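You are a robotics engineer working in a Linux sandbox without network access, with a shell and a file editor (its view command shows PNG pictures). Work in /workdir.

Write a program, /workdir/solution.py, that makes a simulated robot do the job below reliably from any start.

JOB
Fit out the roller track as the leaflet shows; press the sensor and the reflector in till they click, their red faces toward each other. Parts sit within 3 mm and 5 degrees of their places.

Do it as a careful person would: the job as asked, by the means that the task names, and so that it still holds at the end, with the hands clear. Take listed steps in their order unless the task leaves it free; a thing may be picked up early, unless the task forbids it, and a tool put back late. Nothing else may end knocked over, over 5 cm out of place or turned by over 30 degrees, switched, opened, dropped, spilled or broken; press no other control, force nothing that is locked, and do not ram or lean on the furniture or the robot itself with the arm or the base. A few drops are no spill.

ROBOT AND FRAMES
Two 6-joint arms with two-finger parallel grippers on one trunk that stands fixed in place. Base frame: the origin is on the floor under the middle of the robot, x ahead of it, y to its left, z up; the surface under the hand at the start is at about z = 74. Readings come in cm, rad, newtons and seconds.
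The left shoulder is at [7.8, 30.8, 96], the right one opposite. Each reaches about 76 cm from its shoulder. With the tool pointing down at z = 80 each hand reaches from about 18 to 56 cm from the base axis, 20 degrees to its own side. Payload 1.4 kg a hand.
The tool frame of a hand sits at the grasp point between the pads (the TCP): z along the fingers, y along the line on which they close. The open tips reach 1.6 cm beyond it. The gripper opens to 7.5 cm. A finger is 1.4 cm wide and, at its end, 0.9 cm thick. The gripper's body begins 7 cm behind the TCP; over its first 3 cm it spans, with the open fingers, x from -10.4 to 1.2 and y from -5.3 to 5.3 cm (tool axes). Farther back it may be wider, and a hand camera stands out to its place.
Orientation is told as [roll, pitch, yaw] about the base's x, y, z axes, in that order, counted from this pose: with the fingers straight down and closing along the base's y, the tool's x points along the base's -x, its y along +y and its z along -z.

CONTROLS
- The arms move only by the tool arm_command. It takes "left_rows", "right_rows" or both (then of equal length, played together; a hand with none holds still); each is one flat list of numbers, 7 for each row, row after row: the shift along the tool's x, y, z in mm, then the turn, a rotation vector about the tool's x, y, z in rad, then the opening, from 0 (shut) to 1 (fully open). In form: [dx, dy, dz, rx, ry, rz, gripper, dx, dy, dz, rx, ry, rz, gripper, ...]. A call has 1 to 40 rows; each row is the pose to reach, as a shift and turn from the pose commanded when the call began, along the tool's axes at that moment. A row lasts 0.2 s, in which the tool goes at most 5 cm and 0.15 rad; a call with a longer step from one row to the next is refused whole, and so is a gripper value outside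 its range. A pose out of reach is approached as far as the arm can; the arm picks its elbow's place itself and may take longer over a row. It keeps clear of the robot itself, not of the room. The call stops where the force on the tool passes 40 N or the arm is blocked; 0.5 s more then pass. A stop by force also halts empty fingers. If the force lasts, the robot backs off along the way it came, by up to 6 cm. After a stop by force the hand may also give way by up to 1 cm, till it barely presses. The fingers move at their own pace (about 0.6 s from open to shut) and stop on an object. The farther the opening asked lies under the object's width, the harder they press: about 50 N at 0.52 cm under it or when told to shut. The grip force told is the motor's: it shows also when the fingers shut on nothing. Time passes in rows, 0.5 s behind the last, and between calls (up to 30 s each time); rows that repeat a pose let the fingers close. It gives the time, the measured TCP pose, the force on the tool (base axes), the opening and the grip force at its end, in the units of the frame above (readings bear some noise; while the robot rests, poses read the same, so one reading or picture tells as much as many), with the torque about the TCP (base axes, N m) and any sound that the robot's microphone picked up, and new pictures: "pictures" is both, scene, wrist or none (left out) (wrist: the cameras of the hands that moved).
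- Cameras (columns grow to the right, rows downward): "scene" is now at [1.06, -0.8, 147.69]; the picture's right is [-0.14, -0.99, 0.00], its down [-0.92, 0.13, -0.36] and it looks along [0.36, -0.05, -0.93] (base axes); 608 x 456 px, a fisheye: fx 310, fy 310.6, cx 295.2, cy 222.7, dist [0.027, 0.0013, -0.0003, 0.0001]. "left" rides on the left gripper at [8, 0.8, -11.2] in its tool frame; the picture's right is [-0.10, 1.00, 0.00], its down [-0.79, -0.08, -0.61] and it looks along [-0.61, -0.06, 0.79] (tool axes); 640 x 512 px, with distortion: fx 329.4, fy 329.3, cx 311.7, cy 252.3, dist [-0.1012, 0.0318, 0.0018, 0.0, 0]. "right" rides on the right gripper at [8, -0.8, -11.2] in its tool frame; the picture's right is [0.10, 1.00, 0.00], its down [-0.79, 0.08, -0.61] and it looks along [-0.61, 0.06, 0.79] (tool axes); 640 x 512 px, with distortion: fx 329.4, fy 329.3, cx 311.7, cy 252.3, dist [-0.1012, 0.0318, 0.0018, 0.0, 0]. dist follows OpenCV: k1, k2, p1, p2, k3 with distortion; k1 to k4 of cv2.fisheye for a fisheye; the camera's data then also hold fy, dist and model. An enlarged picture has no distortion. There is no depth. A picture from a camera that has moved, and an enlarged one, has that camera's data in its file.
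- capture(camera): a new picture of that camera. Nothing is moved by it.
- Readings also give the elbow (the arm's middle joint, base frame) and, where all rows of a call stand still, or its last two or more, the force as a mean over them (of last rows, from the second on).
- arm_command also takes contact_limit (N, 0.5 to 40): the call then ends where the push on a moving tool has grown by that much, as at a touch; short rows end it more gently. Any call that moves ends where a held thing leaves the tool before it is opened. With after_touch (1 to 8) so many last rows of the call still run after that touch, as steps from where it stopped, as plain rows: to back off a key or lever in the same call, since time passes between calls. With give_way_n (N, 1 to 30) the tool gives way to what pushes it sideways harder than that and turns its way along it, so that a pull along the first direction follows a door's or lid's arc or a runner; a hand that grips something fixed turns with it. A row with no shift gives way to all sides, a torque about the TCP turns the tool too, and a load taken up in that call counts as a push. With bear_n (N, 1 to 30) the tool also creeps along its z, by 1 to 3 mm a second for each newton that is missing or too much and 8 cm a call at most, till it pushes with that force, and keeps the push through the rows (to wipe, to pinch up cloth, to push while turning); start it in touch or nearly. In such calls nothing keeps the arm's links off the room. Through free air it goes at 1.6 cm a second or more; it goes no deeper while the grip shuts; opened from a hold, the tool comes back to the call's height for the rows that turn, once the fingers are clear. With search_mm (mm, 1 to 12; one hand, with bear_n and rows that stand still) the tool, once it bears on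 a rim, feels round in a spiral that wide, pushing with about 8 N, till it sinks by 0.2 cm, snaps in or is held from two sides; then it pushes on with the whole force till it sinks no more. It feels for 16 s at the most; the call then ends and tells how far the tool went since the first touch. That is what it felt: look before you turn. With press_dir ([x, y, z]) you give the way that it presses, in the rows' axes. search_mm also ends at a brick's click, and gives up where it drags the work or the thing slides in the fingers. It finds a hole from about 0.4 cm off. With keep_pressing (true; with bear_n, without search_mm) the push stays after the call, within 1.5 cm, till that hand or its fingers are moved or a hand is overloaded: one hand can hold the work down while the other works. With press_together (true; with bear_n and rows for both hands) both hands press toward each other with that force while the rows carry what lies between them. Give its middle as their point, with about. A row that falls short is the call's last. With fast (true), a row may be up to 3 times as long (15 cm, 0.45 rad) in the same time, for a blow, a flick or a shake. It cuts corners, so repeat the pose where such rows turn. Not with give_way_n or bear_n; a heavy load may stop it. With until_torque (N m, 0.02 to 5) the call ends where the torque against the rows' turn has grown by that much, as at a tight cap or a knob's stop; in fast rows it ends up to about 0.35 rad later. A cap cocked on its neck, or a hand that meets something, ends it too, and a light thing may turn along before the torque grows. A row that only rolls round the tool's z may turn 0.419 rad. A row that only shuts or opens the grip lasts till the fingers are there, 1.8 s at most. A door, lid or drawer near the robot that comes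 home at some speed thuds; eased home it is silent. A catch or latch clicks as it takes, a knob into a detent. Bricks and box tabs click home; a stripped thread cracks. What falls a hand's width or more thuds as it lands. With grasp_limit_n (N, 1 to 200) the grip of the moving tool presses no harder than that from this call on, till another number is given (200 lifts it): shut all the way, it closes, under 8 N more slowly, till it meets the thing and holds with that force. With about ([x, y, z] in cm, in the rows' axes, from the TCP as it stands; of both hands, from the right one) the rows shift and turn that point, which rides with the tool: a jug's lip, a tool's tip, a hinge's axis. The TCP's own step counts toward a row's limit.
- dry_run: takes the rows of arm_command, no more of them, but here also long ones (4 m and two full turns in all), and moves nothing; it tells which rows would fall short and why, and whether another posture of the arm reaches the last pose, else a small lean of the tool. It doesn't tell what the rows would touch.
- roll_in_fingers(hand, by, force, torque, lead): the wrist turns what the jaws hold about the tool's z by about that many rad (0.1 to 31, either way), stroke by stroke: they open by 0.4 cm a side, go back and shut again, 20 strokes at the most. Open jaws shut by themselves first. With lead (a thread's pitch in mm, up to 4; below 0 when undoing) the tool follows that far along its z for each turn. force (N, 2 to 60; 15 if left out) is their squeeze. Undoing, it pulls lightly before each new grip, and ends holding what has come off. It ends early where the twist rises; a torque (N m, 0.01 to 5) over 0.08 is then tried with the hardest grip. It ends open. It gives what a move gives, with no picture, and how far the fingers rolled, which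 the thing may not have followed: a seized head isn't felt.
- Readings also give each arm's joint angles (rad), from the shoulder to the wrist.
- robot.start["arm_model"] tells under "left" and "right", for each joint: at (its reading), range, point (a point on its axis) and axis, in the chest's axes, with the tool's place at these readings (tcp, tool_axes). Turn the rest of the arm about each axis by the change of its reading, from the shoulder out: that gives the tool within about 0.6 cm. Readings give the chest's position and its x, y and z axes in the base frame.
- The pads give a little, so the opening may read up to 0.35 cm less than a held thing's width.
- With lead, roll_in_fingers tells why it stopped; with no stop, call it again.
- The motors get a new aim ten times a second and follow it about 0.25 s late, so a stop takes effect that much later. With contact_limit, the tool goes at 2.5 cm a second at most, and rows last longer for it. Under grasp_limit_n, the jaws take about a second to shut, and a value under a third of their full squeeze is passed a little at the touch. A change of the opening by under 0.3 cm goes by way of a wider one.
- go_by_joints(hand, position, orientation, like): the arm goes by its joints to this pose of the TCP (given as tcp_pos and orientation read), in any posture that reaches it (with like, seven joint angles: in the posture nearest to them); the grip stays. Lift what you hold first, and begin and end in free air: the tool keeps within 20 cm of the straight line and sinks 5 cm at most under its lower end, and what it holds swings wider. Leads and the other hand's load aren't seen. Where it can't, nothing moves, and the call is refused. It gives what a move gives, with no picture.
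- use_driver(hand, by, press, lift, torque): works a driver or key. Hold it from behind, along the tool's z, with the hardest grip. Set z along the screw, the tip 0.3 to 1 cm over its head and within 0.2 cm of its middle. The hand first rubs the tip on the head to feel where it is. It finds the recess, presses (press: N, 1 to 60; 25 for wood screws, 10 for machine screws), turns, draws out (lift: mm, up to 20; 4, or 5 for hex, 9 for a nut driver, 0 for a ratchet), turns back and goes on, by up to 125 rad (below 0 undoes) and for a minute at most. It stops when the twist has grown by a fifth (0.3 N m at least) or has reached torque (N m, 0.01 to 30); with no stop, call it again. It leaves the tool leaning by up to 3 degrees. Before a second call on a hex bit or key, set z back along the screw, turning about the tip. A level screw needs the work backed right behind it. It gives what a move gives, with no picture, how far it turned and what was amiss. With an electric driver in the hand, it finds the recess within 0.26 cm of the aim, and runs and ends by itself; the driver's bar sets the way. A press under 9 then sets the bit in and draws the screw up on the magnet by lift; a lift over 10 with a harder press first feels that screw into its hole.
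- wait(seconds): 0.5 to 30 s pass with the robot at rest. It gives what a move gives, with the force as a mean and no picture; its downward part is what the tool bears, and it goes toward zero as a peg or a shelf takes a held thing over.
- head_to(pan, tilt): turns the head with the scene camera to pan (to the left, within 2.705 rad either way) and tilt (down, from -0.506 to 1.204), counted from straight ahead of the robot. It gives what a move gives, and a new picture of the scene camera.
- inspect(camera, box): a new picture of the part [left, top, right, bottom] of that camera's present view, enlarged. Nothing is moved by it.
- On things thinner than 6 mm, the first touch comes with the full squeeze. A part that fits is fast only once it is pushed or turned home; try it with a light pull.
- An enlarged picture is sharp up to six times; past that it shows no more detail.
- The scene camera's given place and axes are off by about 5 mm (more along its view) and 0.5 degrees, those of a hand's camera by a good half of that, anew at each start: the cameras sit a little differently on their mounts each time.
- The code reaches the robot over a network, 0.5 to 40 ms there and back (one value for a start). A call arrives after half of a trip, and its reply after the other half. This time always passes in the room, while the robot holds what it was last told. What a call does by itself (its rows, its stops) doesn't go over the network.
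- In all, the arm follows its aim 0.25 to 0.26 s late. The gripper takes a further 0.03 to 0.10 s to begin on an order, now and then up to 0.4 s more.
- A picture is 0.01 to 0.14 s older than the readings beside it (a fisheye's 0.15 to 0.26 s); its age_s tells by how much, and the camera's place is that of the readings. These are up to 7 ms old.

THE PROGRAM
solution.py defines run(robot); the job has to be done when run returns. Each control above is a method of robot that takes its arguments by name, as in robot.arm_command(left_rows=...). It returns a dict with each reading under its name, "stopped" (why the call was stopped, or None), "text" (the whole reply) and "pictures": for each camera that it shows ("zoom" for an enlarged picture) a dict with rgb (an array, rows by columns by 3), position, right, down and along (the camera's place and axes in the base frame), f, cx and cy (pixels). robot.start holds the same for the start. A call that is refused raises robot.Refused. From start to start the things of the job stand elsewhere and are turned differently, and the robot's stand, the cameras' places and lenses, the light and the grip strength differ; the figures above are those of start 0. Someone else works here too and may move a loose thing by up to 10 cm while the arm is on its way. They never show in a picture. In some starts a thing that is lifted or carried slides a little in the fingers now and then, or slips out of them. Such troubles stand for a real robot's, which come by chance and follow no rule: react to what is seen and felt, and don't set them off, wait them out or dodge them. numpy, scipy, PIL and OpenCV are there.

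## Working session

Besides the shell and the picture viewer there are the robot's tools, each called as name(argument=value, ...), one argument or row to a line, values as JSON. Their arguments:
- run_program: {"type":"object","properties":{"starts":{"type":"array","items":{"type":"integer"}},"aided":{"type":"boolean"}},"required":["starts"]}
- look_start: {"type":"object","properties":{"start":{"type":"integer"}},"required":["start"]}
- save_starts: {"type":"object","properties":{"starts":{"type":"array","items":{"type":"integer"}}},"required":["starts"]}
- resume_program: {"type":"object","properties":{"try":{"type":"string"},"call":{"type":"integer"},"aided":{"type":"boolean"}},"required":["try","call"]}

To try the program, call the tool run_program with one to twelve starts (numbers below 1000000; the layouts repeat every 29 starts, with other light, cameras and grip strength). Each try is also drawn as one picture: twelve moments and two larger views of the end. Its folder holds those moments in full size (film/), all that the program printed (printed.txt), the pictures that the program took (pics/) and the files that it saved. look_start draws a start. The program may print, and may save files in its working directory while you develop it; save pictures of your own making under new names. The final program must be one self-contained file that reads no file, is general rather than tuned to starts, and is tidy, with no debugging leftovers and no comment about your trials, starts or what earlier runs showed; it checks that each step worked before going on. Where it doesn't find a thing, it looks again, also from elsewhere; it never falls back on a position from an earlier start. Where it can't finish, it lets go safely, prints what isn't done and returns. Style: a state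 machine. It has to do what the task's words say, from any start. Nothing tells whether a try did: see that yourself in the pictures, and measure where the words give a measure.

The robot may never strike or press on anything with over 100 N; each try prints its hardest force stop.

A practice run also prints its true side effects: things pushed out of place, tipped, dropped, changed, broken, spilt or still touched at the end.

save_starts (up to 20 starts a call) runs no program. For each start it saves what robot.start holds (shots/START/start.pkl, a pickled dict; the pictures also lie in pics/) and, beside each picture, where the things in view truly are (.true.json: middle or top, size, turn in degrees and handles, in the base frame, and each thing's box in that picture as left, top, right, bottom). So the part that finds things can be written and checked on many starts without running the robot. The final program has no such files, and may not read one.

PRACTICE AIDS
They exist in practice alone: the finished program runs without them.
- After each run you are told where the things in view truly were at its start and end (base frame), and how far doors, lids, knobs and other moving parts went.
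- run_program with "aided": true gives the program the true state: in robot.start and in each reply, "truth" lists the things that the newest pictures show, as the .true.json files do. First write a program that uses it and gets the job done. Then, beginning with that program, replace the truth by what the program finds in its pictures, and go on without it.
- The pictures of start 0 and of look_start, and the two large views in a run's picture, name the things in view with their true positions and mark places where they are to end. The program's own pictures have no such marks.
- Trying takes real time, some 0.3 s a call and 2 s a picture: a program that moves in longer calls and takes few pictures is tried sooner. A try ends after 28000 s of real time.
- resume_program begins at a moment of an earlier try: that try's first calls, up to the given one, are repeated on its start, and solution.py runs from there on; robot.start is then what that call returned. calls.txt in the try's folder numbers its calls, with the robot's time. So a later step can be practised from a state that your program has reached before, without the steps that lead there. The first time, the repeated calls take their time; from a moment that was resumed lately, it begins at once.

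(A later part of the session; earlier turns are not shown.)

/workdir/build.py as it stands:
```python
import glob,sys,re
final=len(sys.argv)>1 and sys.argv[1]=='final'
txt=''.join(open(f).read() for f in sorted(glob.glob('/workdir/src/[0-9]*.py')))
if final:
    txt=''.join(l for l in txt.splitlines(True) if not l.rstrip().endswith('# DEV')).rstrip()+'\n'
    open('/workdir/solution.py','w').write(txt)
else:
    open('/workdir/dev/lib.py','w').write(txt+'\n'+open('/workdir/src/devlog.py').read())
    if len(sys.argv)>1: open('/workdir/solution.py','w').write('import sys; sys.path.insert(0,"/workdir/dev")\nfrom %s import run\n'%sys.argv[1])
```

```bash
cd /workdir && ls runs/034_start95 runs/034_start95/pics | head -80; sed -n 60,180p runs/034_start95/calls.txt | cut -c1-160 | head -70
```

```text
runs/034_start95:
calls.txt
film
film.png
pics
printed.txt
solution.py

runs/034_start95/pics:
000_left.json
000_left.png
000_right.json
000_right.png
000_scene.json
000_scene.png
004_scene.json
004_scene.png
005_zoom.json
005_zoom.png
006_zoom.json
006_zoom.png
007_scene.json
007_scene.png
008_zoom.json
008_zoom.png
009_zoom.json
009_zoom.png
010_zoom.json
010_zoom.png
011_zoom.json
011_zoom.png
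012_zoom.json
012_zoom.png
013_zoom.json
013_zoom.png
014_zoom.json
014_zoom.png
015_zoom.json
015_zoom.png
018_left.json
018_left.png
020_left.json
020_left.png
023_left.json
023_left.png
027_right.json
027_right.png
030_right.json
030_right.png
032_right.json
032_right.png
035_right.json
035_right.png
037_right.json
037_right.png
040_right.json
040_right.png
042_right.json
042_right.png
061_right.json
061_right.png
064_right.json
064_right.png
067_right.json
067_right.png
069_right.json
069_right.png
073_right.json
073_right.png
076_right.json
076_right.png
093_right.json
093_right.png
096_right.json
096_right.png
113_right.json
113_right.png
115_right.json
115_right.png
118_right.json
60 172.4 s arm_command
61 172.4 s capture
62 174.9 s arm_command
63 176.7 s arm_command
64 178.4 s arm_command
65 179.6 s arm_command
66 180.5 s arm_command
67 182.2 s arm_command
68 184.0 s arm_command
69 185.7 s arm_command
70 187.5 s arm_command
71 189.0 s arm_command
72 190.6 s arm_command
73 192.7 s arm_command
74 198.5 s arm_command
75 200.2 s arm_command
76 200.2 s capture
77 203.0 s arm_command
78 203.0 s capture
79 205.4 s arm_command
80 207.2 s arm_command
81 208.1 s arm_command
82 209.8 s arm_command
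83 211.6 s arm_command
84 213.3 s arm_command
85 215.3 s arm_command
86 216.4 s arm_command
87 217.6 s arm_command
88 219.1 s arm_command
89 220.6 s arm_command
90 222.8 s arm_command
91 227.9 s arm_command
92 229.5 s arm_command
93 229.5 s capture
94 232.0 s arm_command
95 232.0 s capture
96 237.6 s arm_command
97 238.7 s arm_command
98 238.8 s capture
99 241.4 s arm_command
100 241.4 s capture
101 243.8 s arm_command
102 245.6 s arm_command
103 247.1 s arm_command
104 248.9 s arm_command
105 250.6 s arm_command
106 252.3 s arm_command
107 254.1 s arm_command
108 255.6 s arm_command
109 257.4 s arm_command
110 259.5 s arm_command
111 265.8 s arm_command
112 267.3 s arm_command
113 267.4 s capture
114 270.9 s arm_command
115 270.9 s capture
116 275.4 s arm_command
117 276.6 s arm_command
118 276.6 s capture
119 279.3 s arm_command
120 279.4 s capture
121 284.6 s arm_command
122 285.9 s arm_command
123 285.9 s capture
124 288.7 s arm_command
125 288.7 s capture
126 292.6 s arm_command
127 293.8 s arm_command
128 293.8 s capture
129 296.8 s arm_command
```

View /workdir/runs/034_start95/film.png

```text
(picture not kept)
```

```bash
cd /workdir && python build.py go && cat dev/cfg.json
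```

```text
{}
```

run_program(
  starts=[95],
)

```text
start 95: the program ran to its end; ended at 1413 s after 708 calls; force stops 0; side effects: none; picture: runs/035_start95/film.png
truly, at the start (base frame, cm): steel roller middle [34.1, 11.3, 75.1], turned 2.0 degrees; steel roller middle [37.1, 41.4, 75.1], turned 88.0 degrees; brake roller middle [63.5, 22.1, 75.1], turned -134.0 degrees; steel roller middle [47.7, 37.8, 75.6], turned 9.0 degrees; steel roller middle [53.4, 25.5, 75.7], turned -17.0 degrees; brake roller middle [43.1, -6.9, 75.9], turned 171.0 degrees; steel roller middle [47.3, 14.2, 75.1], turned 107.0 degrees; side guide middle [47.0, -31.4, 74.9], turned 0.0 degrees; side guide middle [58.5, -38.8, 74.9], turned -8.0 degrees; end stop middle [54.7, -44.8, 77.6], turned -90.0 degrees; light sensor middle [38.5, -36.4, 76.1], turned -170.0 degrees; reflector middle [55.8, -16.1, 76.4], turned 101.0 degrees; blanking block middle [28.5, -70.0, 75.7], turned -90.0 degrees; solenoid valve middle [18.5, -70.0, 76.3], turned -90.0 degrees; solenoid valve middle [38.5, -74.0, 76.3], turned -90.0 degrees; solenoid valve middle [28.5, -78.0, 76.3], turned -90.0 degrees
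truly, at the end (base frame, cm): steel roller middle [44.8, -17.0, 78.5], turned -90.0 degrees; steel roller middle [44.7, 2.9, 78.5], turned 90.0 degrees; brake roller middle [44.7, -13.1, 78.5], turned -90.0 degrees; steel roller middle [44.8, 7.0, 78.5], turned 90.0 degrees; steel roller middle [44.7, -5.1, 78.5], turned -90.0 degrees; brake roller middle [44.6, -1.0, 78.5], turned -90.0 degrees; steel roller middle [44.8, -9.0, 78.5], turned 90.0 degrees; side guide middle [49.9, -5.0, 80.4], turned 90.0 degrees; side guide middle [39.5, -5.0, 80.4], turned 90.0 degrees; end stop middle [44.8, -20.6, 79.8], turned -90.0 degrees; light sensor middle [37.0, -17.0, 81.5], turned -90.0 degrees; reflector middle [52.0, -17.0, 81.8], turned -90.0 degrees; solenoid valve middle [18.5, -70.0, 76.3], turned -90.0 degrees; solenoid valve middle [18.5, -78.0, 76.3], turned -90.0 degrees; blanking block middle [28.5, -70.0, 75.7], turned -90.0 degrees; solenoid valve middle [28.5, -78.0, 76.3], turned -90.0 degrees
Setback: the grip on the reflector missed.
Setback: the grip on the reflector missed.
Setback: the grip on the reflector missed.
Setback: the grip on the reflector missed.
Setback: the reflector is not where it was seen.
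The roller track is fitted out.
```

```bash
cd /workdir && grep -v "^  c[0-9]" runs/035_start95/log.txt | head -130 | cut -c1-200
```

```text
env {'OPENBLAS_NUM_THREADS': '1', 'OMP_NUM_THREADS': '1'}
== find_track call 0 t 0 real 0
  f001 track e0.80 p1.00 s1.00 at[45.23 -6.79 73.66][0.0 0.0 -0.3] sd[0.019 0.008 0.029]
  f002 leaflet e0.64 p1.00 s1.00 at[14.51 -1.25 0.04][-0.0 -0.0 -0.0] sd[0.037 0.028 0.036]
== survey call 5 t 9 real 13
  f003 survey sid [13.7 -32.5 1.0] m0.80; sid [2.2 -25.1 1.0] m0.74; end [10.0 -38.5 5.0] m0.69; ste [8.7 31.8 1.7] m0.64; ste [-10.6 17.6 1.1] m0.62; ste [-7.6 47.7 1.1] m0.61; bra [18.8 28.4 1.1] m0
== calibrate call 14 t 13 real 49
  f004 mount e0.63 p1.00 s0.55 at[-0.01 0.11 0.14][0.0 0.0 -0.1] sd[0.012 0.011 0.030]
  f005 locate e0.72 p1.00 s0.48 at[-1.50 1.28 -0.52][0.7 3.6 1.5] sd[0.007 0.008 0.013]
  f006 locate e0.72 p1.00 s0.32 at[0.15 0.31 -0.04][-0.1 0.2 0.1] sd[0.017 0.010 0.042]
  f007 locate e0.77 p1.00 s0.37 at[0.15 -0.24 0.12][-0.2 -0.4 -0.0] sd[0.006 0.011 0.013]
  f008 mount e0.61 p1.00 s0.57 at[-0.36 0.00 0.75][0.1 -0.2 -0.1] sd[0.013 0.011 0.031]
  f009 locate e0.73 p1.00 s0.64 at[-1.56 -0.41 -0.73][-1.6 2.9 1.4] sd[0.007 0.007 0.012]
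  f010 locate e0.73 p1.00 s0.53 at[0.13 0.19 0.21][0.1 -0.2 -0.0] sd[0.009 0.006 0.011]
  f011 locate e0.77 p1.00 s0.41 at[-0.08 -0.24 -0.02][-0.1 0.3 -0.2] sd[0.008 0.008 0.013]
  f012 locate e0.76 p1.00 s0.36 at[0.09 -0.09 -0.05][-0.1 0.0 0.3] sd[0.006 0.009 0.013]
== look_around call 29 t 76 real 95
  f013 locate e0.79 p1.00 s0.56 at[0.09 -0.03 -0.09][0.0 0.1 0.2] sd[0.005 0.006 0.013]
  f014 survey sid [13.7 -32.5 1.0] m0.80; sid [2.2 -25.1 1.0] m0.74; end [10.0 -38.5 5.0] m0.69; ste [8.7 31.8 1.7] m0.64; ste [-10.6 17.6 1.1] m0.62; ste [-7.6 47.7 1.1] m0.61; bra [18.8 28.4 1.1] m0
== choose call 31 t 79 real 113
  MOVE reflector right from [-4.1 -11.7 8.1] to [1.3 -38.5 1.8] ASIDE cost -1.4 tilt 4/0 spin 1 pad [0.0 0.0] depth 0.87 gap 1.30/0.80
== approach call 31 t 79 real 118
  f015 locate e0.74 p1.00 s0.38 at[-0.12 -0.31 -0.03][-0.2 0.5 -0.2] sd[0.008 0.009 0.022]
  f016 part reflector e0.44 p0.70 s1.00 at[-4.54 -12.49 5.24][-4.2 29.1 -177.5] sd[0.031 0.120 0.230]
  f017 part side guide e0.00 p0.00 s0.00 at[2.23 -25.14 0.90][0.0 0.0 89.9] sd[0.400 0.400 0.060]
  f018 part brake roller e0.55 p0.99 s0.28 at[-1.54 -0.53 1.85][-0.0 0.0 81.4] sd[0.042 0.071 0.060]
== grasp call 33 t 101 real 131
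  f019 locate e0.69 p1.00 s0.44 at[0.07 0.30 -0.03][0.4 -0.3 0.1] sd[0.008 0.009 0.011]
  f020 part reflector e0.41 p0.70 s1.00 at[-4.84 -11.40 7.45][12.8 -18.4 176.4] sd[0.054 0.171 0.173]
== seek call 35 t 104 real 134
  # PRECAUTION ('seek', <lib.Part object at 0x7f8c1d06e190>)
  f021 locate e0.80 p1.00 s0.50 at[0.05 -0.20 -0.15][-0.2 0.2 0.1] sd[0.007 0.010 0.017]
  f022 part reflector e0.50 p0.70 s1.00 at[-5.45 -12.31 6.08][-12.1 21.8 -177.6] sd[0.036 0.084 0.283]
== choose call 37 t 108 real 137
  MOVE reflector right from [-5.2 -12.8 7.9] to [1.3 -38.5 1.8] ASIDE cost -1.4 tilt 10/7 spin -13 pad [0.0 0.1] depth 0.88 gap 1.30/0.80
== approach call 37 t 108 real 143
  f023 locate e0.77 p1.00 s0.43 at[-0.20 -0.08 -0.04][0.1 0.6 -0.2] sd[0.007 0.008 0.016]
  f024 part reflector e0.44 p0.70 s1.00 at[-4.82 -11.95 6.46][3.5 -6.3 179.2] sd[0.030 0.268 0.280]
  f025 part side guide e0.00 p0.00 s0.00 at[2.23 -25.13 0.90][0.0 0.0 89.9] sd[0.400 0.400 0.060]
  f026 part brake roller e0.69 p0.99 s0.52 at[-1.59 -0.53 1.85][-0.0 0.0 81.8] sd[0.034 0.063 0.060]
== grasp call 39 t 115 real 148
  f027 locate e0.76 p1.00 s0.32 at[0.09 0.02 0.02][-0.2 -0.3 0.3] sd[0.010 0.009 0.022]
  f028 part reflector e0.44 p0.70 s1.00 at[-4.85 -12.49 6.46][0.2 0.0 178.4] sd[0.015 0.040 0.058]
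  # at grip [0.06 0.01 0.03][0.2 -0.1 -0.1]
  # SETBACK the grip on the reflector missed
== choose call 52 t 138 real 161
  MOVE reflector right from [-4.8 -12.5 8.4] to [1.3 -38.5 1.8] ASIDE cost -1.4 tilt 7/7 spin 0 pad [0.0 -0.1] depth 0.88 gap 1.30/0.80
== approach call 52 t 138 real 167
  f029 locate e0.80 p1.00 s0.43 at[0.01 -0.03 -0.04][0.1 0.2 -0.1] sd[0.008 0.009 0.015]
  f030 part reflector e0.45 p0.70 s1.00 at[-4.85 -12.65 6.78][-4.7 -8.0 178.3] sd[0.017 0.123 0.315]
  f031 part side guide e0.00 p0.00 s0.00 at[2.23 -25.13 0.90][0.0 0.0 89.9] sd[0.400 0.400 0.060]
  f032 part brake roller e0.63 p0.95 s0.62 at[-1.53 -0.55 1.85][0.0 -0.0 81.1] sd[0.024 0.062 0.059]
== grasp call 55 t 146 real 173
  f033 locate e0.76 p1.00 s0.40 at[0.03 0.02 0.00][0.1 -0.1 -0.0] sd[0.010 0.009 0.013]
  f034 part reflector e0.56 p0.70 s1.00 at[-4.95 -12.98 6.73][-4.7 -45.4 172.3] sd[0.019 0.115 0.192]
  # PRECAUTION look again
== choose call 57 t 149 real 175
  MOVE reflector right from [-5.1 -14.0 8.4] to [1.3 -38.5 1.8] ASIDE cost -1.4 tilt 29/0 spin -29 pad [0.0 0.0] depth 0.87 gap 1.30/0.80
== approach call 57 t 149 real 177
  f035 locate e0.76 p1.00 s0.54 at[-0.01 0.09 -0.06][0.2 0.1 -0.1] sd[0.007 0.017 0.013]
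  f036 part reflector e0.54 p0.70 s1.00 at[-4.95 -13.28 6.96][-5.4 -58.3 168.7] sd[0.022 0.156 0.192]
  f037 part side guide e0.00 p0.00 s0.00 at[2.23 -25.12 0.90][0.0 0.0 89.9] sd[0.400 0.400 0.060]
  f038 part brake roller e0.75 p0.97 s1.00 at[-1.55 -0.48 1.84][0.0 -0.0 81.3] sd[0.020 0.084 0.057]
== grasp call 60 t 155 real 182
  f039 locate e0.72 p1.00 s0.56 at[0.01 0.06 0.01][0.1 0.0 -0.0] sd[0.007 0.016 0.010]
  f040 part reflector e0.51 p0.70 s0.87 at[-5.18 -13.25 6.01][1.4 -70.9 158.6] sd[0.046 0.150 0.148]
  # PRECAUTION look again
== choose call 62 t 158 real 185
  MOVE reflector right from [-5.2 -15.2 7.6] to [1.3 -38.5 1.8] ASIDE cost -1.4 tilt 48/0 spin -47 pad [0.0 0.0] depth 0.87 gap 1.30/0.80
== approach call 62 t 158 real 187
  f041 locate e0.73 p1.00 s0.59 at[-0.03 0.14 -0.03][0.2 0.1 -0.2] sd[0.008 0.019 0.011]
  f042 part reflector e0.37 p0.70 s1.00 at[-5.13 -12.46 6.98][-5.0 -124.9 124.9] sd[0.032 0.083 0.054]
  f043 part side guide e0.00 p0.00 s0.00 at[2.24 -25.11 0.90][0.0 0.0 89.9] sd[0.400 0.400 0.060]
  f044 part brake roller e0.76 p0.97 s1.00 at[-1.54 -0.44 1.85][0.0 -0.0 81.2] sd[0.022 0.113 0.055]
  # PRECAUTION ('new grip', <lib.Part object at 0x7f8c1d06e190>)
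== choose call 65 t 163 real 192
  MOVE reflector right from [-5.3 -14.4 7.0] to [1.3 -38.5 1.8] ASIDE cost 3.1 tilt 52/37 spin -89 pad [0.0 0.4] depth 1.87 gap 1.30/0.80
== approach call 65 t 163 real 194
  f045 locate e0.74 p1.00 s0.57 at[0.01 0.11 0.01][0.2 -0.0 -0.2] sd[0.008 0.020 0.010]
  f046 part reflector e0.49 p0.70 s1.00 at[-5.18 -12.11 7.35][7.6 110.3 -136.8] sd[0.026 0.297 0.105]
  f047 part side guide e0.00 p0.00 s0.00 at[2.25 -25.10 0.90][0.0 0.0 89.9] sd[0.400 0.400 0.060]
  f048 part brake roller e0.75 p0.96 s1.00 at[-1.54 -0.42 1.84][0.0 -0.0 81.4] sd[0.023 0.123 0.053]
== grasp call 67 t 168 real 199
  f049 locate e0.74 p1.00 s0.57 at[-0.02 0.05 -0.08][-0.0 0.0 0.3] sd[0.007 0.016 0.009]
  f050 part reflector e0.56 p0.70 s1.00 at[-5.06 -11.74 7.52][1.1 118.5 -134.0] sd[0.033 0.155 0.080]
  # at grip [-0.05 -0.04 -0.09][-0.1 0.2 -0.1]
  # SETBACK the grip on the reflector missed
== choose call 80 t 191 real 210
  MOVE reflector right from [-5.1 -13.7 7.8] to [1.3 -38.5 1.8] ASIDE cost 3.0 tilt 37/45 spin -82 pad [0.0 0.6] depth 1.51 gap 1.30/0.80
== approach call 80 t 191 real 213
  f051 locate e0.73 p1.00 s0.33 at[-0.17 0.22 -0.01][-0.2 0.4 0.2] sd[0.011 0.014 0.023]
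  f052 part reflector e0.36 p0.70 s0.91 at[-6.12 -10.93 7.52][15.5 95.4 -137.4] sd[0.027 0.070 0.304]
  f053 part side guide e0.59 p0.97 s0.11 at[2.36 -25.12 0.90][-0.1 0.0 89.5] sd[0.110 0.284 0.059]
  f054 part brake roller e0.77 p0.91 s1.00 at[-1.55 -0.55 1.83][-0.1 0.1 81.3] sd[0.017 0.038 0.056]
== grasp call 83 t 201 real 219
  f055 locate e0.78 p1.00 s0.27 at[0.12 -0.05 -0.01][-0.2 -0.4 -0.1] sd[0.013 0.010 0.021]
  f056 part reflector e0.36 p0.70 s1.00 at[-6.16 -10.97 8.06][15.2 91.5 -139.1] sd[0.066 0.077 0.204]
  # at grip [0.00 0.06 0.16][-0.0 0.0 0.0]
  # SETBACK the grip on the reflector missed
== choose call 96 t 223 real 233
  MOVE reflector right from [-6.2 -12.7 8.8] to [1.3 -38.5 1.8] ASIDE cost -0.6 tilt 52/15 spin -61 pad [0.0 0.2] depth 0.90 gap 1.30/0.80
== approach call 96 t 223 real 235
  f057 locate e0.72 p1.00 s0.51 at[-0.07 0.27 -0.01][0.2 0.1 0.3] sd[0.008 0.028 0.014]
  f058 part reflector e0.41 p0.70 s1.00 at[-6.21 -10.88 8.88][8.4 -75.3 162.7] sd[0.041 0.174 0.111]
  f059 part side guide e0.00 p0.00 s0.00 at[2.24 -25.11 0.90][0.0 0.0 89.9] sd[0.400 0.400 0.060]
  f060 part brake roller e0.74 p0.98 s1.00 at[-1.55 -0.46 1.84][0.1 -0.1 81.3] sd[0.018 0.099 0.054]
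== grasp call 99 t 233 real 242
  f061 locate e0.73 p1.00 s0.52 at[-0.12 -0.07 -0.04][-0.1 0.2 -0.2] sd[0.007 0.014 0.010]
  f062 part reflector e0.36 p0.70 s1.00 at[-6.08 -10.74 9.03][14.7 -76.4 159.5] sd[0.057 0.228 0.177]
  # at grip [-0.14 -0.01 0.10][-0.0 0.4 0.2]
  # SETBACK the grip on the reflector missed
== choose call 112 t 256 real 258
  MOVE reflector right from [-5.8 -12.2 10.2] to [1.3 -38.5 1.8] ASIDE cost -1.4 tilt 51/0 spin -50 pad [0.0 0.0] depth 0.87 gap 1.30/0.80
== approach call 112 t 256 real 260
  f063 locate e0.74 p1.00 s0.53 at[-0.13 0.04 0.04][0.2 0.3 -0.3] sd[0.008 0.023 0.013]
  f064 part reflector e0.39 p0.70 s1.00 at[-6.10 -10.61 8.89][15.8 -72.8 161.4] sd[0.050 0.177 0.133]
  f065 part side guide e0.00 p0.00 s0.00 at[2.23 -25.12 0.90][0.0 0.0 89.9] sd[0.400 0.400 0.060]
  f066 part brake roller e0.74 p0.98 s1.00 at[-1.55 -0.47 1.84][0.0 -0.0 81.4] sd[0.016 0.089 0.054]
== grasp call 115 t 260 real 266
  f067 locate e0.74 p1.00 s0.48 at[-0.21 0.17 -0.05][0.0 0.3 0.5] sd[0.007 0.016 0.009]
  f068 part reflector e0.51 p0.70 s1.00 at[-5.21 -11.13 8.04][-9.7 95.0 -151.1] sd[0.033 0.152 0.127]
  # PRECAUTION look again
== choose call 117 t 264 real 269
  MOVE reflector right from [-5.0 -12.9 8.9] to [1.3 -38.5 1.8] ASIDE cost -0.8 tilt 57/7 spin -64 pad [0.0 0.1] depth 0.88 gap 1.30/0.80
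== approach call 117 t 264 real 271
  f069 locate e0.73 p1.00 s0.51 at[-0.13 0.02 0.06][0.2 0.3 -0.3] sd[0.007 0.022 0.010]
  f070 part reflector e0.35 p0.70 s1.00 at[-4.46 -11.27 7.81][-12.0 105.7 -144.6] sd[0.040 0.283 0.107]
  f071 part side guide e0.00 p0.00 s0.00 at[2.23 -25.11 0.90][0.0 0.0 89.9] sd[0.400 0.400 0.060]
  f072 part brake roller e0.71 p0.98 s1.00 at[-1.56 -0.47 1.85][0.1 -0.1 81.3] sd[0.015 0.106 0.053]
== grasp call 120 t 269 real 276
```

```bash
cd /workdir && cat src/50_bench.py; cat dev/show.py
```

```text
# ------------------------------------------------------------------------ parts and the bench

SURE = 0.29


class Kind:
    """A sort of part. Its frame has the world's axes when it sits in its place.

    entry: how far above its place it is just clear of the track. twins: turns that leave the part
    as it is. holds: ways to grip it, each (tool x, width, pad points with their costs, depths);
    a pad point lies `depth` beyond the TCP. berths: its poses in the holder strip.
    """

    def __init__(self, name, shape, paint, places, entry, twins, holds, berths=()):
        self.name, self.shape, self.paint, self.entry = name, shape, paint, entry
        self.places, self.berths = [pose(at) for at in places], berths
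        self.twins = pose(axes=turn(np.array(twins) * DEG))
        self.rolls, self.clicks = name.endswith("roller"), name in ("sensor", "reflector")
        self.body = shape.solids[0].corners
        self.middle = self.body.mean(0)
        self.radius = np.linalg.norm(shape.corners - self.middle, axis=1).max()
        self.cloud = shape.points[::max(1, len(shape.points) // 300)]
        self.rests = [np.eye(3)] if self.rolls else self.stable_attitudes()
        self.grips, self.widths, grip_costs = (np.array(column) for column in zip(*self.list_grips(holds)))
        # A pick is a turn of the part's frame and a grip. A roller may be taken from any side.
        spins = np.array([0, -7, 7, -14, 14, -20, 20, -26, 26, -32, 32] if self.rolls else [0])
        self.turns = (self.twins[:, None] @ pose(axes=turn(np.outer(spins * DEG, X)))).reshape(-1, 4, 4)
        self.pick_costs = np.add.outer(np.tile((spins / 8) ** 2, len(twins)), grip_costs)
        picks = np.transpose(np.unravel_index(np.argsort(self.pick_costs, axis=None), self.pick_costs.shape))
        self.batches = np.split(picks, [n for n in (200, 600, 1600, 4000, 9000) if n < len(picks)])

    def stable_attitudes(self):
        """The ways it can lie on a level surface; the first is upright."""
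        hull, rests = ConvexHull(self.shape.corners), [np.eye(3)]
        for plane in hull.equations[np.argsort(hull.equations[:, 3] + hull.equations[:, :3] @ self.middle)[::-1]]:
            down, height = plane[:3], -(plane[:3] @ self.middle + plane[3])
            known = max(-(rest @ twin[:3, :3] @ down)[2] for rest in rests for twin in self.twins) > 0.99
            if not known and height < 2.5 and (hull.equations @ np.r_[self.middle + height * down, 1]).max() < 1e-6:
                rests.append(Rotation.align_vectors([-Z], [down])[0].as_matrix())
        return rests

    def list_grips(self, holds):
        for forward, width, pads, depths in holds:
            upright = np.c_[forward, np.cross(-Z, forward), -Z]
            for (rank, pad), depth, pitch in itertools.product(pads, depths, span(-60, 60, 7.5) * DEG):
                grip = pose(pad, upright @ turn(Y * pitch)) @ pose(-Z * depth)
                bite = (TIP - depth) * np.cos(pitch) + 0.65 * abs(np.sin(pitch))
                if bite > 0.05 and not self.shape.holds(place(grip, finger_points(width + 0.3) + 0.35 * Z)).any():
                    yield grip, width, rank + 7 * max(0.85 - bite, 0) ** 2 + 0.8 * (depth - depths[0]) + (pitch / 0.52) ** 2
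        # As a last resort the corners of the fingertips pinch a roller's axle.
        for pitch in span(7.5, 37.5, 7.5) * DEG if self.rolls else ():
            yield pose((4.38, 0, -0.3), TOOL_DOWN @ turn(Y * pitch)) @ pose((-0.7, 0, -TIP)), 0.6, 14 + (pitch / 0.4) ** 2

    def settled(self, frame):
        """The twin of a pose that has the part's z uppermost."""
        if self.rolls:
            side = unit(np.cross(Z, frame[:3, 0]))
            return pose(frame[:3, 3], np.c_[frame[:3, 0], side, np.cross(frame[:3, 0], side)])
        return max(frame @ self.twins, key=lambda twin: round(twin[2, 2], 3))

    def offset(self, frame, goal, eye=None):
        """How far the farthest corner of the part is from where it would be at the goal; given an eye, across its sight."""
        misses = place(self.settled(frame) @ self.twins, self.body) - place(goal, self.body)
        if eye is not None:
            misses = np.cross(misses, unit(eye - place(goal, self.body)))
        return np.linalg.norm(misses, axis=-1).max(1).min()

    def sits(self, found, seat, view):
        """Whether a fit shows the part in this seat."""
        return found.merit > SURE and self.offset(found.pose, seat) < 0.55 and self.offset(found.pose, seat, view.eye) < 0.32

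    def level(self, frame):
        """The nearest attitude in which the part rests on a level surface."""
        ups = np.array([rest[2] for rest in self.rests]) @ self.twins[:, :3, :3] @ frame[:3, :3].T
        up = max(ups.reshape(-1, 3), key=lambda up: up[2])
        return Rotation.align_vectors([Z], [up])[0].as_matrix() @ frame[:3, :3]

    def lying(self, attitude, spots):
        """Poses with this attitude and the part's middle over spots on its support."""
        lift = -place(pose(axes=attitude), self.shape.corners)[:, 2].min()
        return pose(spots + Z * lift - attitude @ self.middle * (1, 1, 0), attitude)


TIP = 1.65
FINGER_STEPS = [((0.55, TIP), (-0.65, 0.7), 0.88), ((-1.2, 0.55), (-3.15, 0.85), 1.0),
                ((-2.95, -1.2), (-5.05, 0.85), 1.8), ((-4.7, -2.95), (-7.87, 0.85), 2.2), ((-7.0, -4.7), (-10.4, 0.85), 2.2)]


@functools.lru_cache(maxsize=None)
def finger_points(width):
    """Points on the edges of the space that the fingers take up, in the tool frame."""
    rows = []
    for (top, bottom), ends, thickness in FINGER_STEPS:
        sides, step = np.array([0, thickness]) + width / 2, 0.45 - 0.2 * min(bottom, 0)
        rows += [lattice(span(*ends, step), sides, [bottom]), lattice(ends, span(*sides, step), [bottom]),
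                 lattice(ends, sides, span(top, bottom, step))]
    points = np.unique(np.vstack(rows).round(3), axis=0)
    return np.vstack([points, points * (1, -1, 1)])


BODY_POINTS = np.vstack([lattice(span(-10.4, 1.2, 1.5), span(-5.3, 5.3, 1.5), [-7.0]),
                         lattice([-10.4, -6.5, -2.6, 1.2], span(-5.3, 5.3, 1.8), [-8.5, -10.0]),
                         lattice(span(6.2, 9.8, 1.2), span(-2.4, 2.4, 1.6), [-10.3, -12.0, -14.0]),
                         lattice(span(1.0, 5.0, 1.4), [-2.0, 0.0, 2.0], [-11.5])]
                        + [ring((-4.4, 0, z), 3.8, count=12) for z in span(-11, -23, 2)])

HALF_TURNS = [(0, 0, 0), (0, 0, 180), (0, 180, 0), (180, 0, 0)]
ROLLER_WIDTH = 2.2
ROLLER_HOLDS = [(-X, ROLLER_WIDTH, [(0.8 * abs(x), (x, 0, 0)) for x in span(-3.3, 3.3, 0.83)], (0.8, 0.95, 1.1, 1.25, 1.4, 1.55, 1.75))]
ROLLER_PLACES = [(0, y, 4.47) for y in NOTCHES]
BRAKE = Kind("brake roller", roller_shape("red"), "red", [ROLLER_PLACES[k] for k in (5, 2)], 1.35, HALF_TURNS[:2], ROLLER_HOLDS)
STEEL = Kind("steel roller", roller_shape("steel"), "steel", [ROLLER_PLACES[k] for k in (6, 4, 3, 1, 0)], 1.35, HALF_TURNS[:2], ROLLER_HOLDS)
GUIDE = Kind("side guide", guide_shape(), "yellow", [(x, 1.3, RAIL_TOP + 0.9) for x in (5.2, -5.2)], 1.2, HALF_TURNS,
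             [(-Y, 1.6, [(0, (0, -3.2, 0)), (0.2, (0, -4.2, 0)), (0.8, (0, -5.4, 0)), (2.5, (0, -7, 0))], (1.05, 1.2, 1.35, 1.6))])
STOP = Kind("end stop", stop_shape(), "orange", [(0, STOP_SLOT, 5.75)], 2.75, HALF_TURNS[:2],
            [(-X, 0.8, [(0.5 * abs(x), (x, 0, 1.6)) for x in (0, -1.5, 1.5, -3, 3)], (0.0, 0.7, 1.3))])
SENSOR = Kind("sensor", sensor_shape(), "blue", [(-SOCKET_X, SOCKET_Y, POST_TOP)], 1.05, HALF_TURNS[:1],
              [(way, 1.95, [(2.5 * abs(x) + 2 * (z - 2) ** 2, x * way + z * Z) for x in (0, -0.55, 0.55) for z in (2.0, 2.4, 2.8)], (0.6, 0.9, 1.2, 1.5))
               for way in (X, -X, Y, -Y)], [pose(SENSOR_HOLDER, turn(Z * yaw * DEG)) for yaw in (0, 90, 180, 270)])
REFLECTOR = Kind("reflector", reflector_shape(), "white", [(SOCKET_X, SOCKET_Y, POST_TOP)], 1.0, HALF_TURNS[:1],
                 [(way, width, [(2 * abs(x) + 2 * (z - 2.5) ** 2, x * way + z * Z) for x in shifts for z in (2.5, 3.2)], (0.3, 0.7, 1.15, 1.5, 1.8))
                  for way, width, shifts in ((X, 2.96, [0]), (-X, 2.96, [0]), (Y, 1.05, [0, -0.9, 0.9]), (-Y, 1.05, [0, -0.9, 0.9]))],
                 [pose(REFLECTOR_HOLDER, turn(Z * yaw * DEG)) for yaw in (0, 180)])
KINDS = [BRAKE, STEEL, GUIDE, STOP, SENSOR, REFLECTOR]


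class Part:
    """A part on the bench. `seat` is its place in the track, once it sits there."""

    def __init__(self, kind, frame, merit):
        self.kind, self.pose, self.merit, self.seat = kind, kind.settled(frame), merit, None
        self.face_known = kind is not REFLECTOR

    @property
    def middle(self):
        return place(self.pose, self.kind.middle[None])[0]

    @property
    def thing(self):
        return self.pose, self.kind.shape.solids

    @property
    def in_track(self):
        x, y, _ = place(self.pose, self.kind.cloud).T
        return bool(((np.abs(x) < 5.3) & (np.abs(y) < 15.3)).any())

    def overlaps(self, other):
        cores = [place(inverse(b.pose) @ a.pose, (a.kind.cloud + a.kind.middle) / 2) for a, b in ((self, other), (other, self))]
        return other.kind.shape.holds(cores[0]).mean() + self.kind.shape.holds(cores[1]).mean() > 0.05

    def tell_face(self, view):
        """The reflector's front and back have one outline; see which of them is red."""
        both = self.pose @ pose(axes=turn([0 * Z, np.pi * Z]))
        scores = [paint_match(view, self.kind.shape, frame) for frame in both]
        if not self.face_known and abs(scores[0] - scores[1]) > 0.14:
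            self.pose, self.face_known = both[np.argmax(scores)], True


class Relief:
    """The height of everything on the bench, on a grid."""

    CELL, ORIGIN, SIZE = 0.1, np.array([-36.0, -76.0]), (860, 1570)

    def __init__(self, things, under=None):
        self.heights = np.zeros(self.SIZE, np.float32) if under is None else under.heights.copy()
        self.grown = {0: self.heights}
        for frame, solids in things:
            for solid in solids:
                cells = (place(frame, solid.corners)[:, :2] - self.ORIGIN) / self.CELL
                (a, b), (c, d) = np.clip([np.floor(cells.min(0)), np.ceil(cells.max(0)) + 1], 0, self.SIZE).astype(int)
                points = lattice(np.arange(a, c), np.arange(b, d), [0])[:, :2] * self.CELL + self.ORIGIN
                normals = solid.normals @ frame[:3, :3].T
                rise = np.where(np.abs(normals[:, 2]) < 1e-6, 1e-6, normals[:, 2])
                levels = (normals @ frame[:3, 3] - solid.offsets + 0.01 - points @ normals[:, :2].T) / rise
                top, bottom = levels[:, rise > 0].min(1), levels[:, rise < 0].max(1)
                window = self.heights[a:c, b:d]
                np.maximum(window, np.where(top > bottom, top, 0).reshape(window.shape), out=window)

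    def widened(self, margin):
        """The greatest height within about `margin` around each cell."""
        if margin not in self.grown:
            cells = round(margin / self.CELL)
            square = round(0.4 * cells)
            heights = cv2.dilate(self.heights, np.ones((2 * square + 1,) * 2, np.uint8))
            self.grown[margin] = cv2.dilate(heights, cv2.getStructuringElement(cv2.MORPH_CROSS, (3, 3)), iterations=cells - square)
        return self.grown[margin]

    def under(self, points, margin=0.0):
        return sample(self.widened(margin), ((points[..., :2] - self.ORIGIN) / self.CELL)[..., ::-1], cv2.INTER_NEAREST)

    def clearance(self, frames, points, margin):
        """For each frame, the least height of its points over the relief."""
        if not frames.size:
            return np.zeros(0)
        rows = (pose(np.r_[-self.ORIGIN, 0]) @ frames.reshape(-1, 4, 4) / self.CELL).astype(np.float32)
        x, y, z = (rows[:, k].copy() @ np.c_[points, np.ones(len(points))].T.astype(np.float32) for k in range(3))
        return (z * self.CELL - cv2.remap(self.widened(margin), y, x, cv2.INTER_NEAREST)).min(1).reshape(frames.shape[:-2])


@functools.lru_cache(maxsize=1)
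def fitted_track(seats):
    """The fixtures together with the bodies of seated parts, given as pairs of kind and position."""
    return Shape(FIXTURES.solids + [Solid(kind.body + at, smooth=kind.rolls) for kind, at in seats], step=0.4)


class Bench:
    """What is known to stand on the bench."""

    def __init__(self, leaflet, base):
        self.parts, self.leaflet, self.shoulders = [], leaflet, (base, SHOULDERS)
        self.fixed = Relief([(np.eye(4), FIXTURES.solids + PALLET + NEXT_BENCH_AND_WALL), (leaflet, LEAFLET_BULK), self.shoulders])

    def loose(self, kind=None):
        return [part for part in self.parts if part.seat is None and kind in (None, part.kind)]

    def open_places(self, kind):
        return [goal for goal in kind.places if not any(goal is part.seat for part in self.parts)]

    def missing(self, kind):
        return len(kind.places) - sum(part.kind is kind for part in self.parts)

    def things(self, *but):
        return [part.thing for part in self.parts if part not in but]

    def blockers(self, *but):
        return self.things(*but) + [(np.eye(4), TRACK_BULK), (self.leaflet, LEAFLET.solids), self.shoulders]

    def relief(self, *but):
        return Relief(self.things(*but), self.fixed)

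    def landmarks(self):
        return fitted_track(tuple((part.kind, tuple(part.seat[:3, 3])) for part in self.parts if part.seat is not None))

    def explain(self, view):
        shapes = [(np.eye(4), self.landmarks()), (np.eye(4), BENCH_TOP), (self.leaflet, LEAFLET)]
        return view.explain(shapes, [place(self.leaflet, LEAFLET.corners), PALLET[0].corners])

    def supports(self, view, fallen):
        """Sets of spots in view on which a part may lie. One that has fallen may also lie on the rollers."""
        spots = lattice(span(BENCH_X[0] + 0.5, BENCH_X[1], 0.3), span(BENCH_Y[0] + 0.5, BENCH_Y[1], 0.3), [0])
        spots = spots[view.shows(spots + Z, slack=np.inf)]
        heights = self.relief(*self.loose()).under(spots, 0.4)
        spots[:, 2] = np.where((heights > 0.9) & (np.abs(spots[:, 1]) > 20) & (spots[:, 1] < 50), 0.6, heights)
        on_top = spots[(np.abs(spots[:, 0]) < 6) & (np.abs(spots[:, 1]) < 16)] * (1, 1, 0) + Z * (RAIL_TOP - 0.3)
        return [spots[heights < 1.9]] + [on_top] * fallen

    def find(self, view, kind, fallen=False):
        """All that looks like a part of this kind in the view, the likeliest first."""
        circle = 2 * np.pi / (1 + (len(kind.twins) > 1 and not (fallen and kind is STOP)))
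        yaws = turn(np.outer(span(0, circle, min(0.26, 0.55 / kind.radius))[:-1], Z))
        painted = np.maximum(view.paint(kind.paint), view.paint("glass") * kind.clicks)
        found = []
        for spots, rest in itertools.product(self.supports(view, fallen), kind.rests if fallen else kind.rests[:1]):
            heights = place(kind.lying(rest, np.zeros(3)), kind.body)[:, 2]
            likely = spots[sample(painted, view.project(spots + Z * heights.max())[0]) > 0.65]
            for start in search(view, kind.shape, likely + Z * heights.mean(), yaws @ rest, 8 + 5 * len(kind.places), kind.middle):
                result = fit(view, kind.shape, start, resting_spread(kind, start, 0.4, 5, fallen), (5, 4, 3, 2, 2))
                found.append(Part(kind, result.pose, result.merit))
        found = distinct([part for part in found if not self.printed(part)], 0.07)[:3 + len(kind.places)]
        for part in found:
            result = fit_either(view, kind.shape, self.beliefs(part, view.eye), 800)
            part.pose, part.merit = kind.settled(result.pose), result.merit
            part.tell_face(view)
            self.rest(part, view.eye)
        return distinct(found, 0.1)

    def printed(self, part):
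        """Whether the part would lie within the leaflet, and so is only one of its pictures."""
        depth, side, _ = local(self.leaflet, part.middle)
        return depth > -0.3 and abs(side) < 21

    def beliefs(self, part, eye):
        """How a part may lie: level on what is under it, if that is flat, or else askew."""
        kind, sight = part.kind, eye - part.middle
        attitude = kind.level(part.pose)
        level = pose(part.middle - attitude @ kind.middle, attitude)
        points = place(level, np.vstack([kind.shape.corners, kind.shape.points]))
        soles = points[points[:, 2] < points[:, 2].min() + 0.05]
        beliefs = [(part.pose, resting_spread(kind, part.pose, 0.4, 4, askew=True))]
        for height in np.unique(self.fixed.under(soles).round(1))[::-1]:
            rise = height - soles[0, 2]
            if abs(rise) < 0.75 and np.mean(self.fixed.under(soles + sight / sight[2] * rise) > height - 0.1) > 0.45:
                return [(pose(sight / sight[2] * rise) @ level, spread([0.4, 0.4, 0.06], [0.5, 0.5, 4]))] + beliefs
        return beliefs

    def rest(self, part, eye):
        """If the part seems a little in or over its support, move it along the line of sight."""
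        points = place(part.pose, np.vstack([part.kind.shape.corners, part.kind.shape.points]))
        depths = self.fixed.under(points) - points[:, 2]
        depth, sight = depths[depths < 0.35].max(initial=-1), eye - part.middle
        if depth > -0.25:
            part.pose = pose(sight / sight[2] * depth) @ part.pose


def fit_part(view, kind, beliefs, tries=2400):
    """Fit a part from close by.

    The reflector's white turns dark in the hand's shadow. A guide's long edges fit anywhere along it, so its holes are sought.
    """
    view.least_paint = 0.7 * (kind is REFLECTOR)
    found = fit_either(view, kind.shape, beliefs, tries)
    if kind is GUIDE:
        slides = np.outer(span(-10.5, 10.5, 0.1), found.pose[:3, 1])
        top, darkness = 0.9 * np.sign(local(found.pose, view.eye)[2]), 0
        for hole in GUIDE_HOLES:
            core, rim = (place(found.pose, ring(hole + top * Z, radius, count=8)) + slides[:, None] for radius in (0.15, 0.55))
            inside, outside = (sample(view.tones, view.project(points)[0])[..., 0] for points in (core, rim))
            darkness += np.maximum(1 - inside.mean(1) / (outside.min(1) + 1), 0) * view.shows(rim).all(1)
        if darkness.max() > darkness[len(slides) // 2] + 0.15:
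            slid = fit_widely(view, kind.shape, pose(slides[darkness.argmax()]) @ found.pose, beliefs[0][1], tries)
            return slid if slid.merit > 0.9 * found.merit else found
    return found


def distinct(parts, least):
    """The parts with some merit, the likeliest first, without those that overlap a likelier one."""
    kept = []
    for part in sorted(parts, key=lambda part: -part.merit * min(part.kind.radius, 5) ** 0.3):
        if part.merit > least and not any(part.overlaps(other) for other in kept):
            kept.append(part)
    return kept


def resting_spread(kind, frame, shift, degrees, askew=False):
    """The doubt about a part that rests on something, given the doubt about its place and heading."""
    slope, height = (8, 0.5) if askew else (4, 0.3) if kind.rolls else (1.5, 0.15)
    if kind.rolls:
        return spread([shift, shift, height], [1, slope, degrees], kind.settled(frame)[:3, :3])
    return spread([shift, shift, height], [slope, slope, degrees])


# show.py RUN n n n ... [-c] crop to the fitted shape; [-r] raw without dots -> pics/show.png
from tk import *
def rec(run,n): return pickle.load(open(sorted(glob.glob(f'/workdir/runs/{run}*'))[0]+'/dbg/f%03d.pkl'%int(n),'rb'))
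def view(d):
    v=View(dict(rgb=cv2.imdecode(d['jpg'],1),f=d['f'],cx=d['centre'][0],cy=d['centre'][1]),d['camera'],d['tint']); v.nearness=cv2.imdecode(d['near'],-1).astype(np.float32)/1000; v.void=9.*(v.nearness>8).astype(np.float32); return v
if __name__=='__main__':
    a=[x for x in sys.argv[1:] if x[0]!='-']; ims=[]; S=next((int(x[2:]) for x in sys.argv if x.startswith('-s')),480)
    for n in a[1:]:
        run=a[0]
        if ':' in n: run,n=n.split(':')
        d=rec(run,n); im=cv2.imdecode(d['jpg'],1); uv=d['uv']; lo=np.zeros(2,int)
        if '-c' in sys.argv and len(uv):
            lo=np.maximum(uv.min(0)-35,0).astype(int); hi=(uv.max(0)+35).astype(int); im=im[lo[1]:hi[1],lo[0]:hi[0]]
        k=S/max(im.shape[:2]); im=cv2.resize(im,None,fx=k,fy=k,interpolation=cv2.INTER_AREA if k<1 else cv2.INTER_CUBIC)
        if '-r' not in sys.argv:
            for u,w in (uv-lo+.5)*k-.5: cv2.circle(im,(int(u*16),int(w*16)),9,(255,0,255),-1,cv2.LINE_AA,4)
        cv2.putText(im,'%s %s'%(n,d['name']),(3,12),0,.45,(255,255,0)); ims.append(im)
    save('show.png',tile(ims,min(len(ims),max(1,1500//S))))
```

```bash
cd /workdir/dev && python show.py 035_start95 14 16 28 50 -s700 && python show.py 035_start95 16 20 22 28 36 50 -c -s480 && cp ../pics/show.png ../pics/show2.png && python show.py 035_start95 14 16 -s750; grep "f003\|f014" ../runs/035_start95/log.txt
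```

```text
  f003 survey sid [13.7 -32.5 1.0] m0.80; sid [2.2 -25.1 1.0] m0.74; end [10.0 -38.5 5.0] m0.69; ste [8.7 31.8 1.7] m0.64; ste [-10.6 17.6 1.1] m0.62; ste [-7.6 47.7 1.1] m0.61; bra [18.8 28.4 1.1] m0.61; ste [2.6 20.5 1.1] m0.61; ste [3.1 44.2 1.5] m0.58; bra [-1.6 -0.6 1.9] m0.54; sen [-6.1 -30.4 2.6] m0.55
  f014 survey sid [13.7 -32.5 1.0] m0.80; sid [2.2 -25.1 1.0] m0.74; end [10.0 -38.5 5.0] m0.69; ste [8.7 31.8 1.7] m0.64; ste [-10.6 17.6 1.1] m0.62; ste [-7.6 47.7 1.1] m0.61; bra [18.8 28.4 1.1] m0.61; ste [2.6 20.5 1.1] m0.61; ste [3.1 44.2 1.5] m0.58; bra [-1.6 -0.6 1.9] m0.54; sen [-6.1 -30.4 2.6] m0.55; ref [-4.1 -11.7 8.1] m0.40
```

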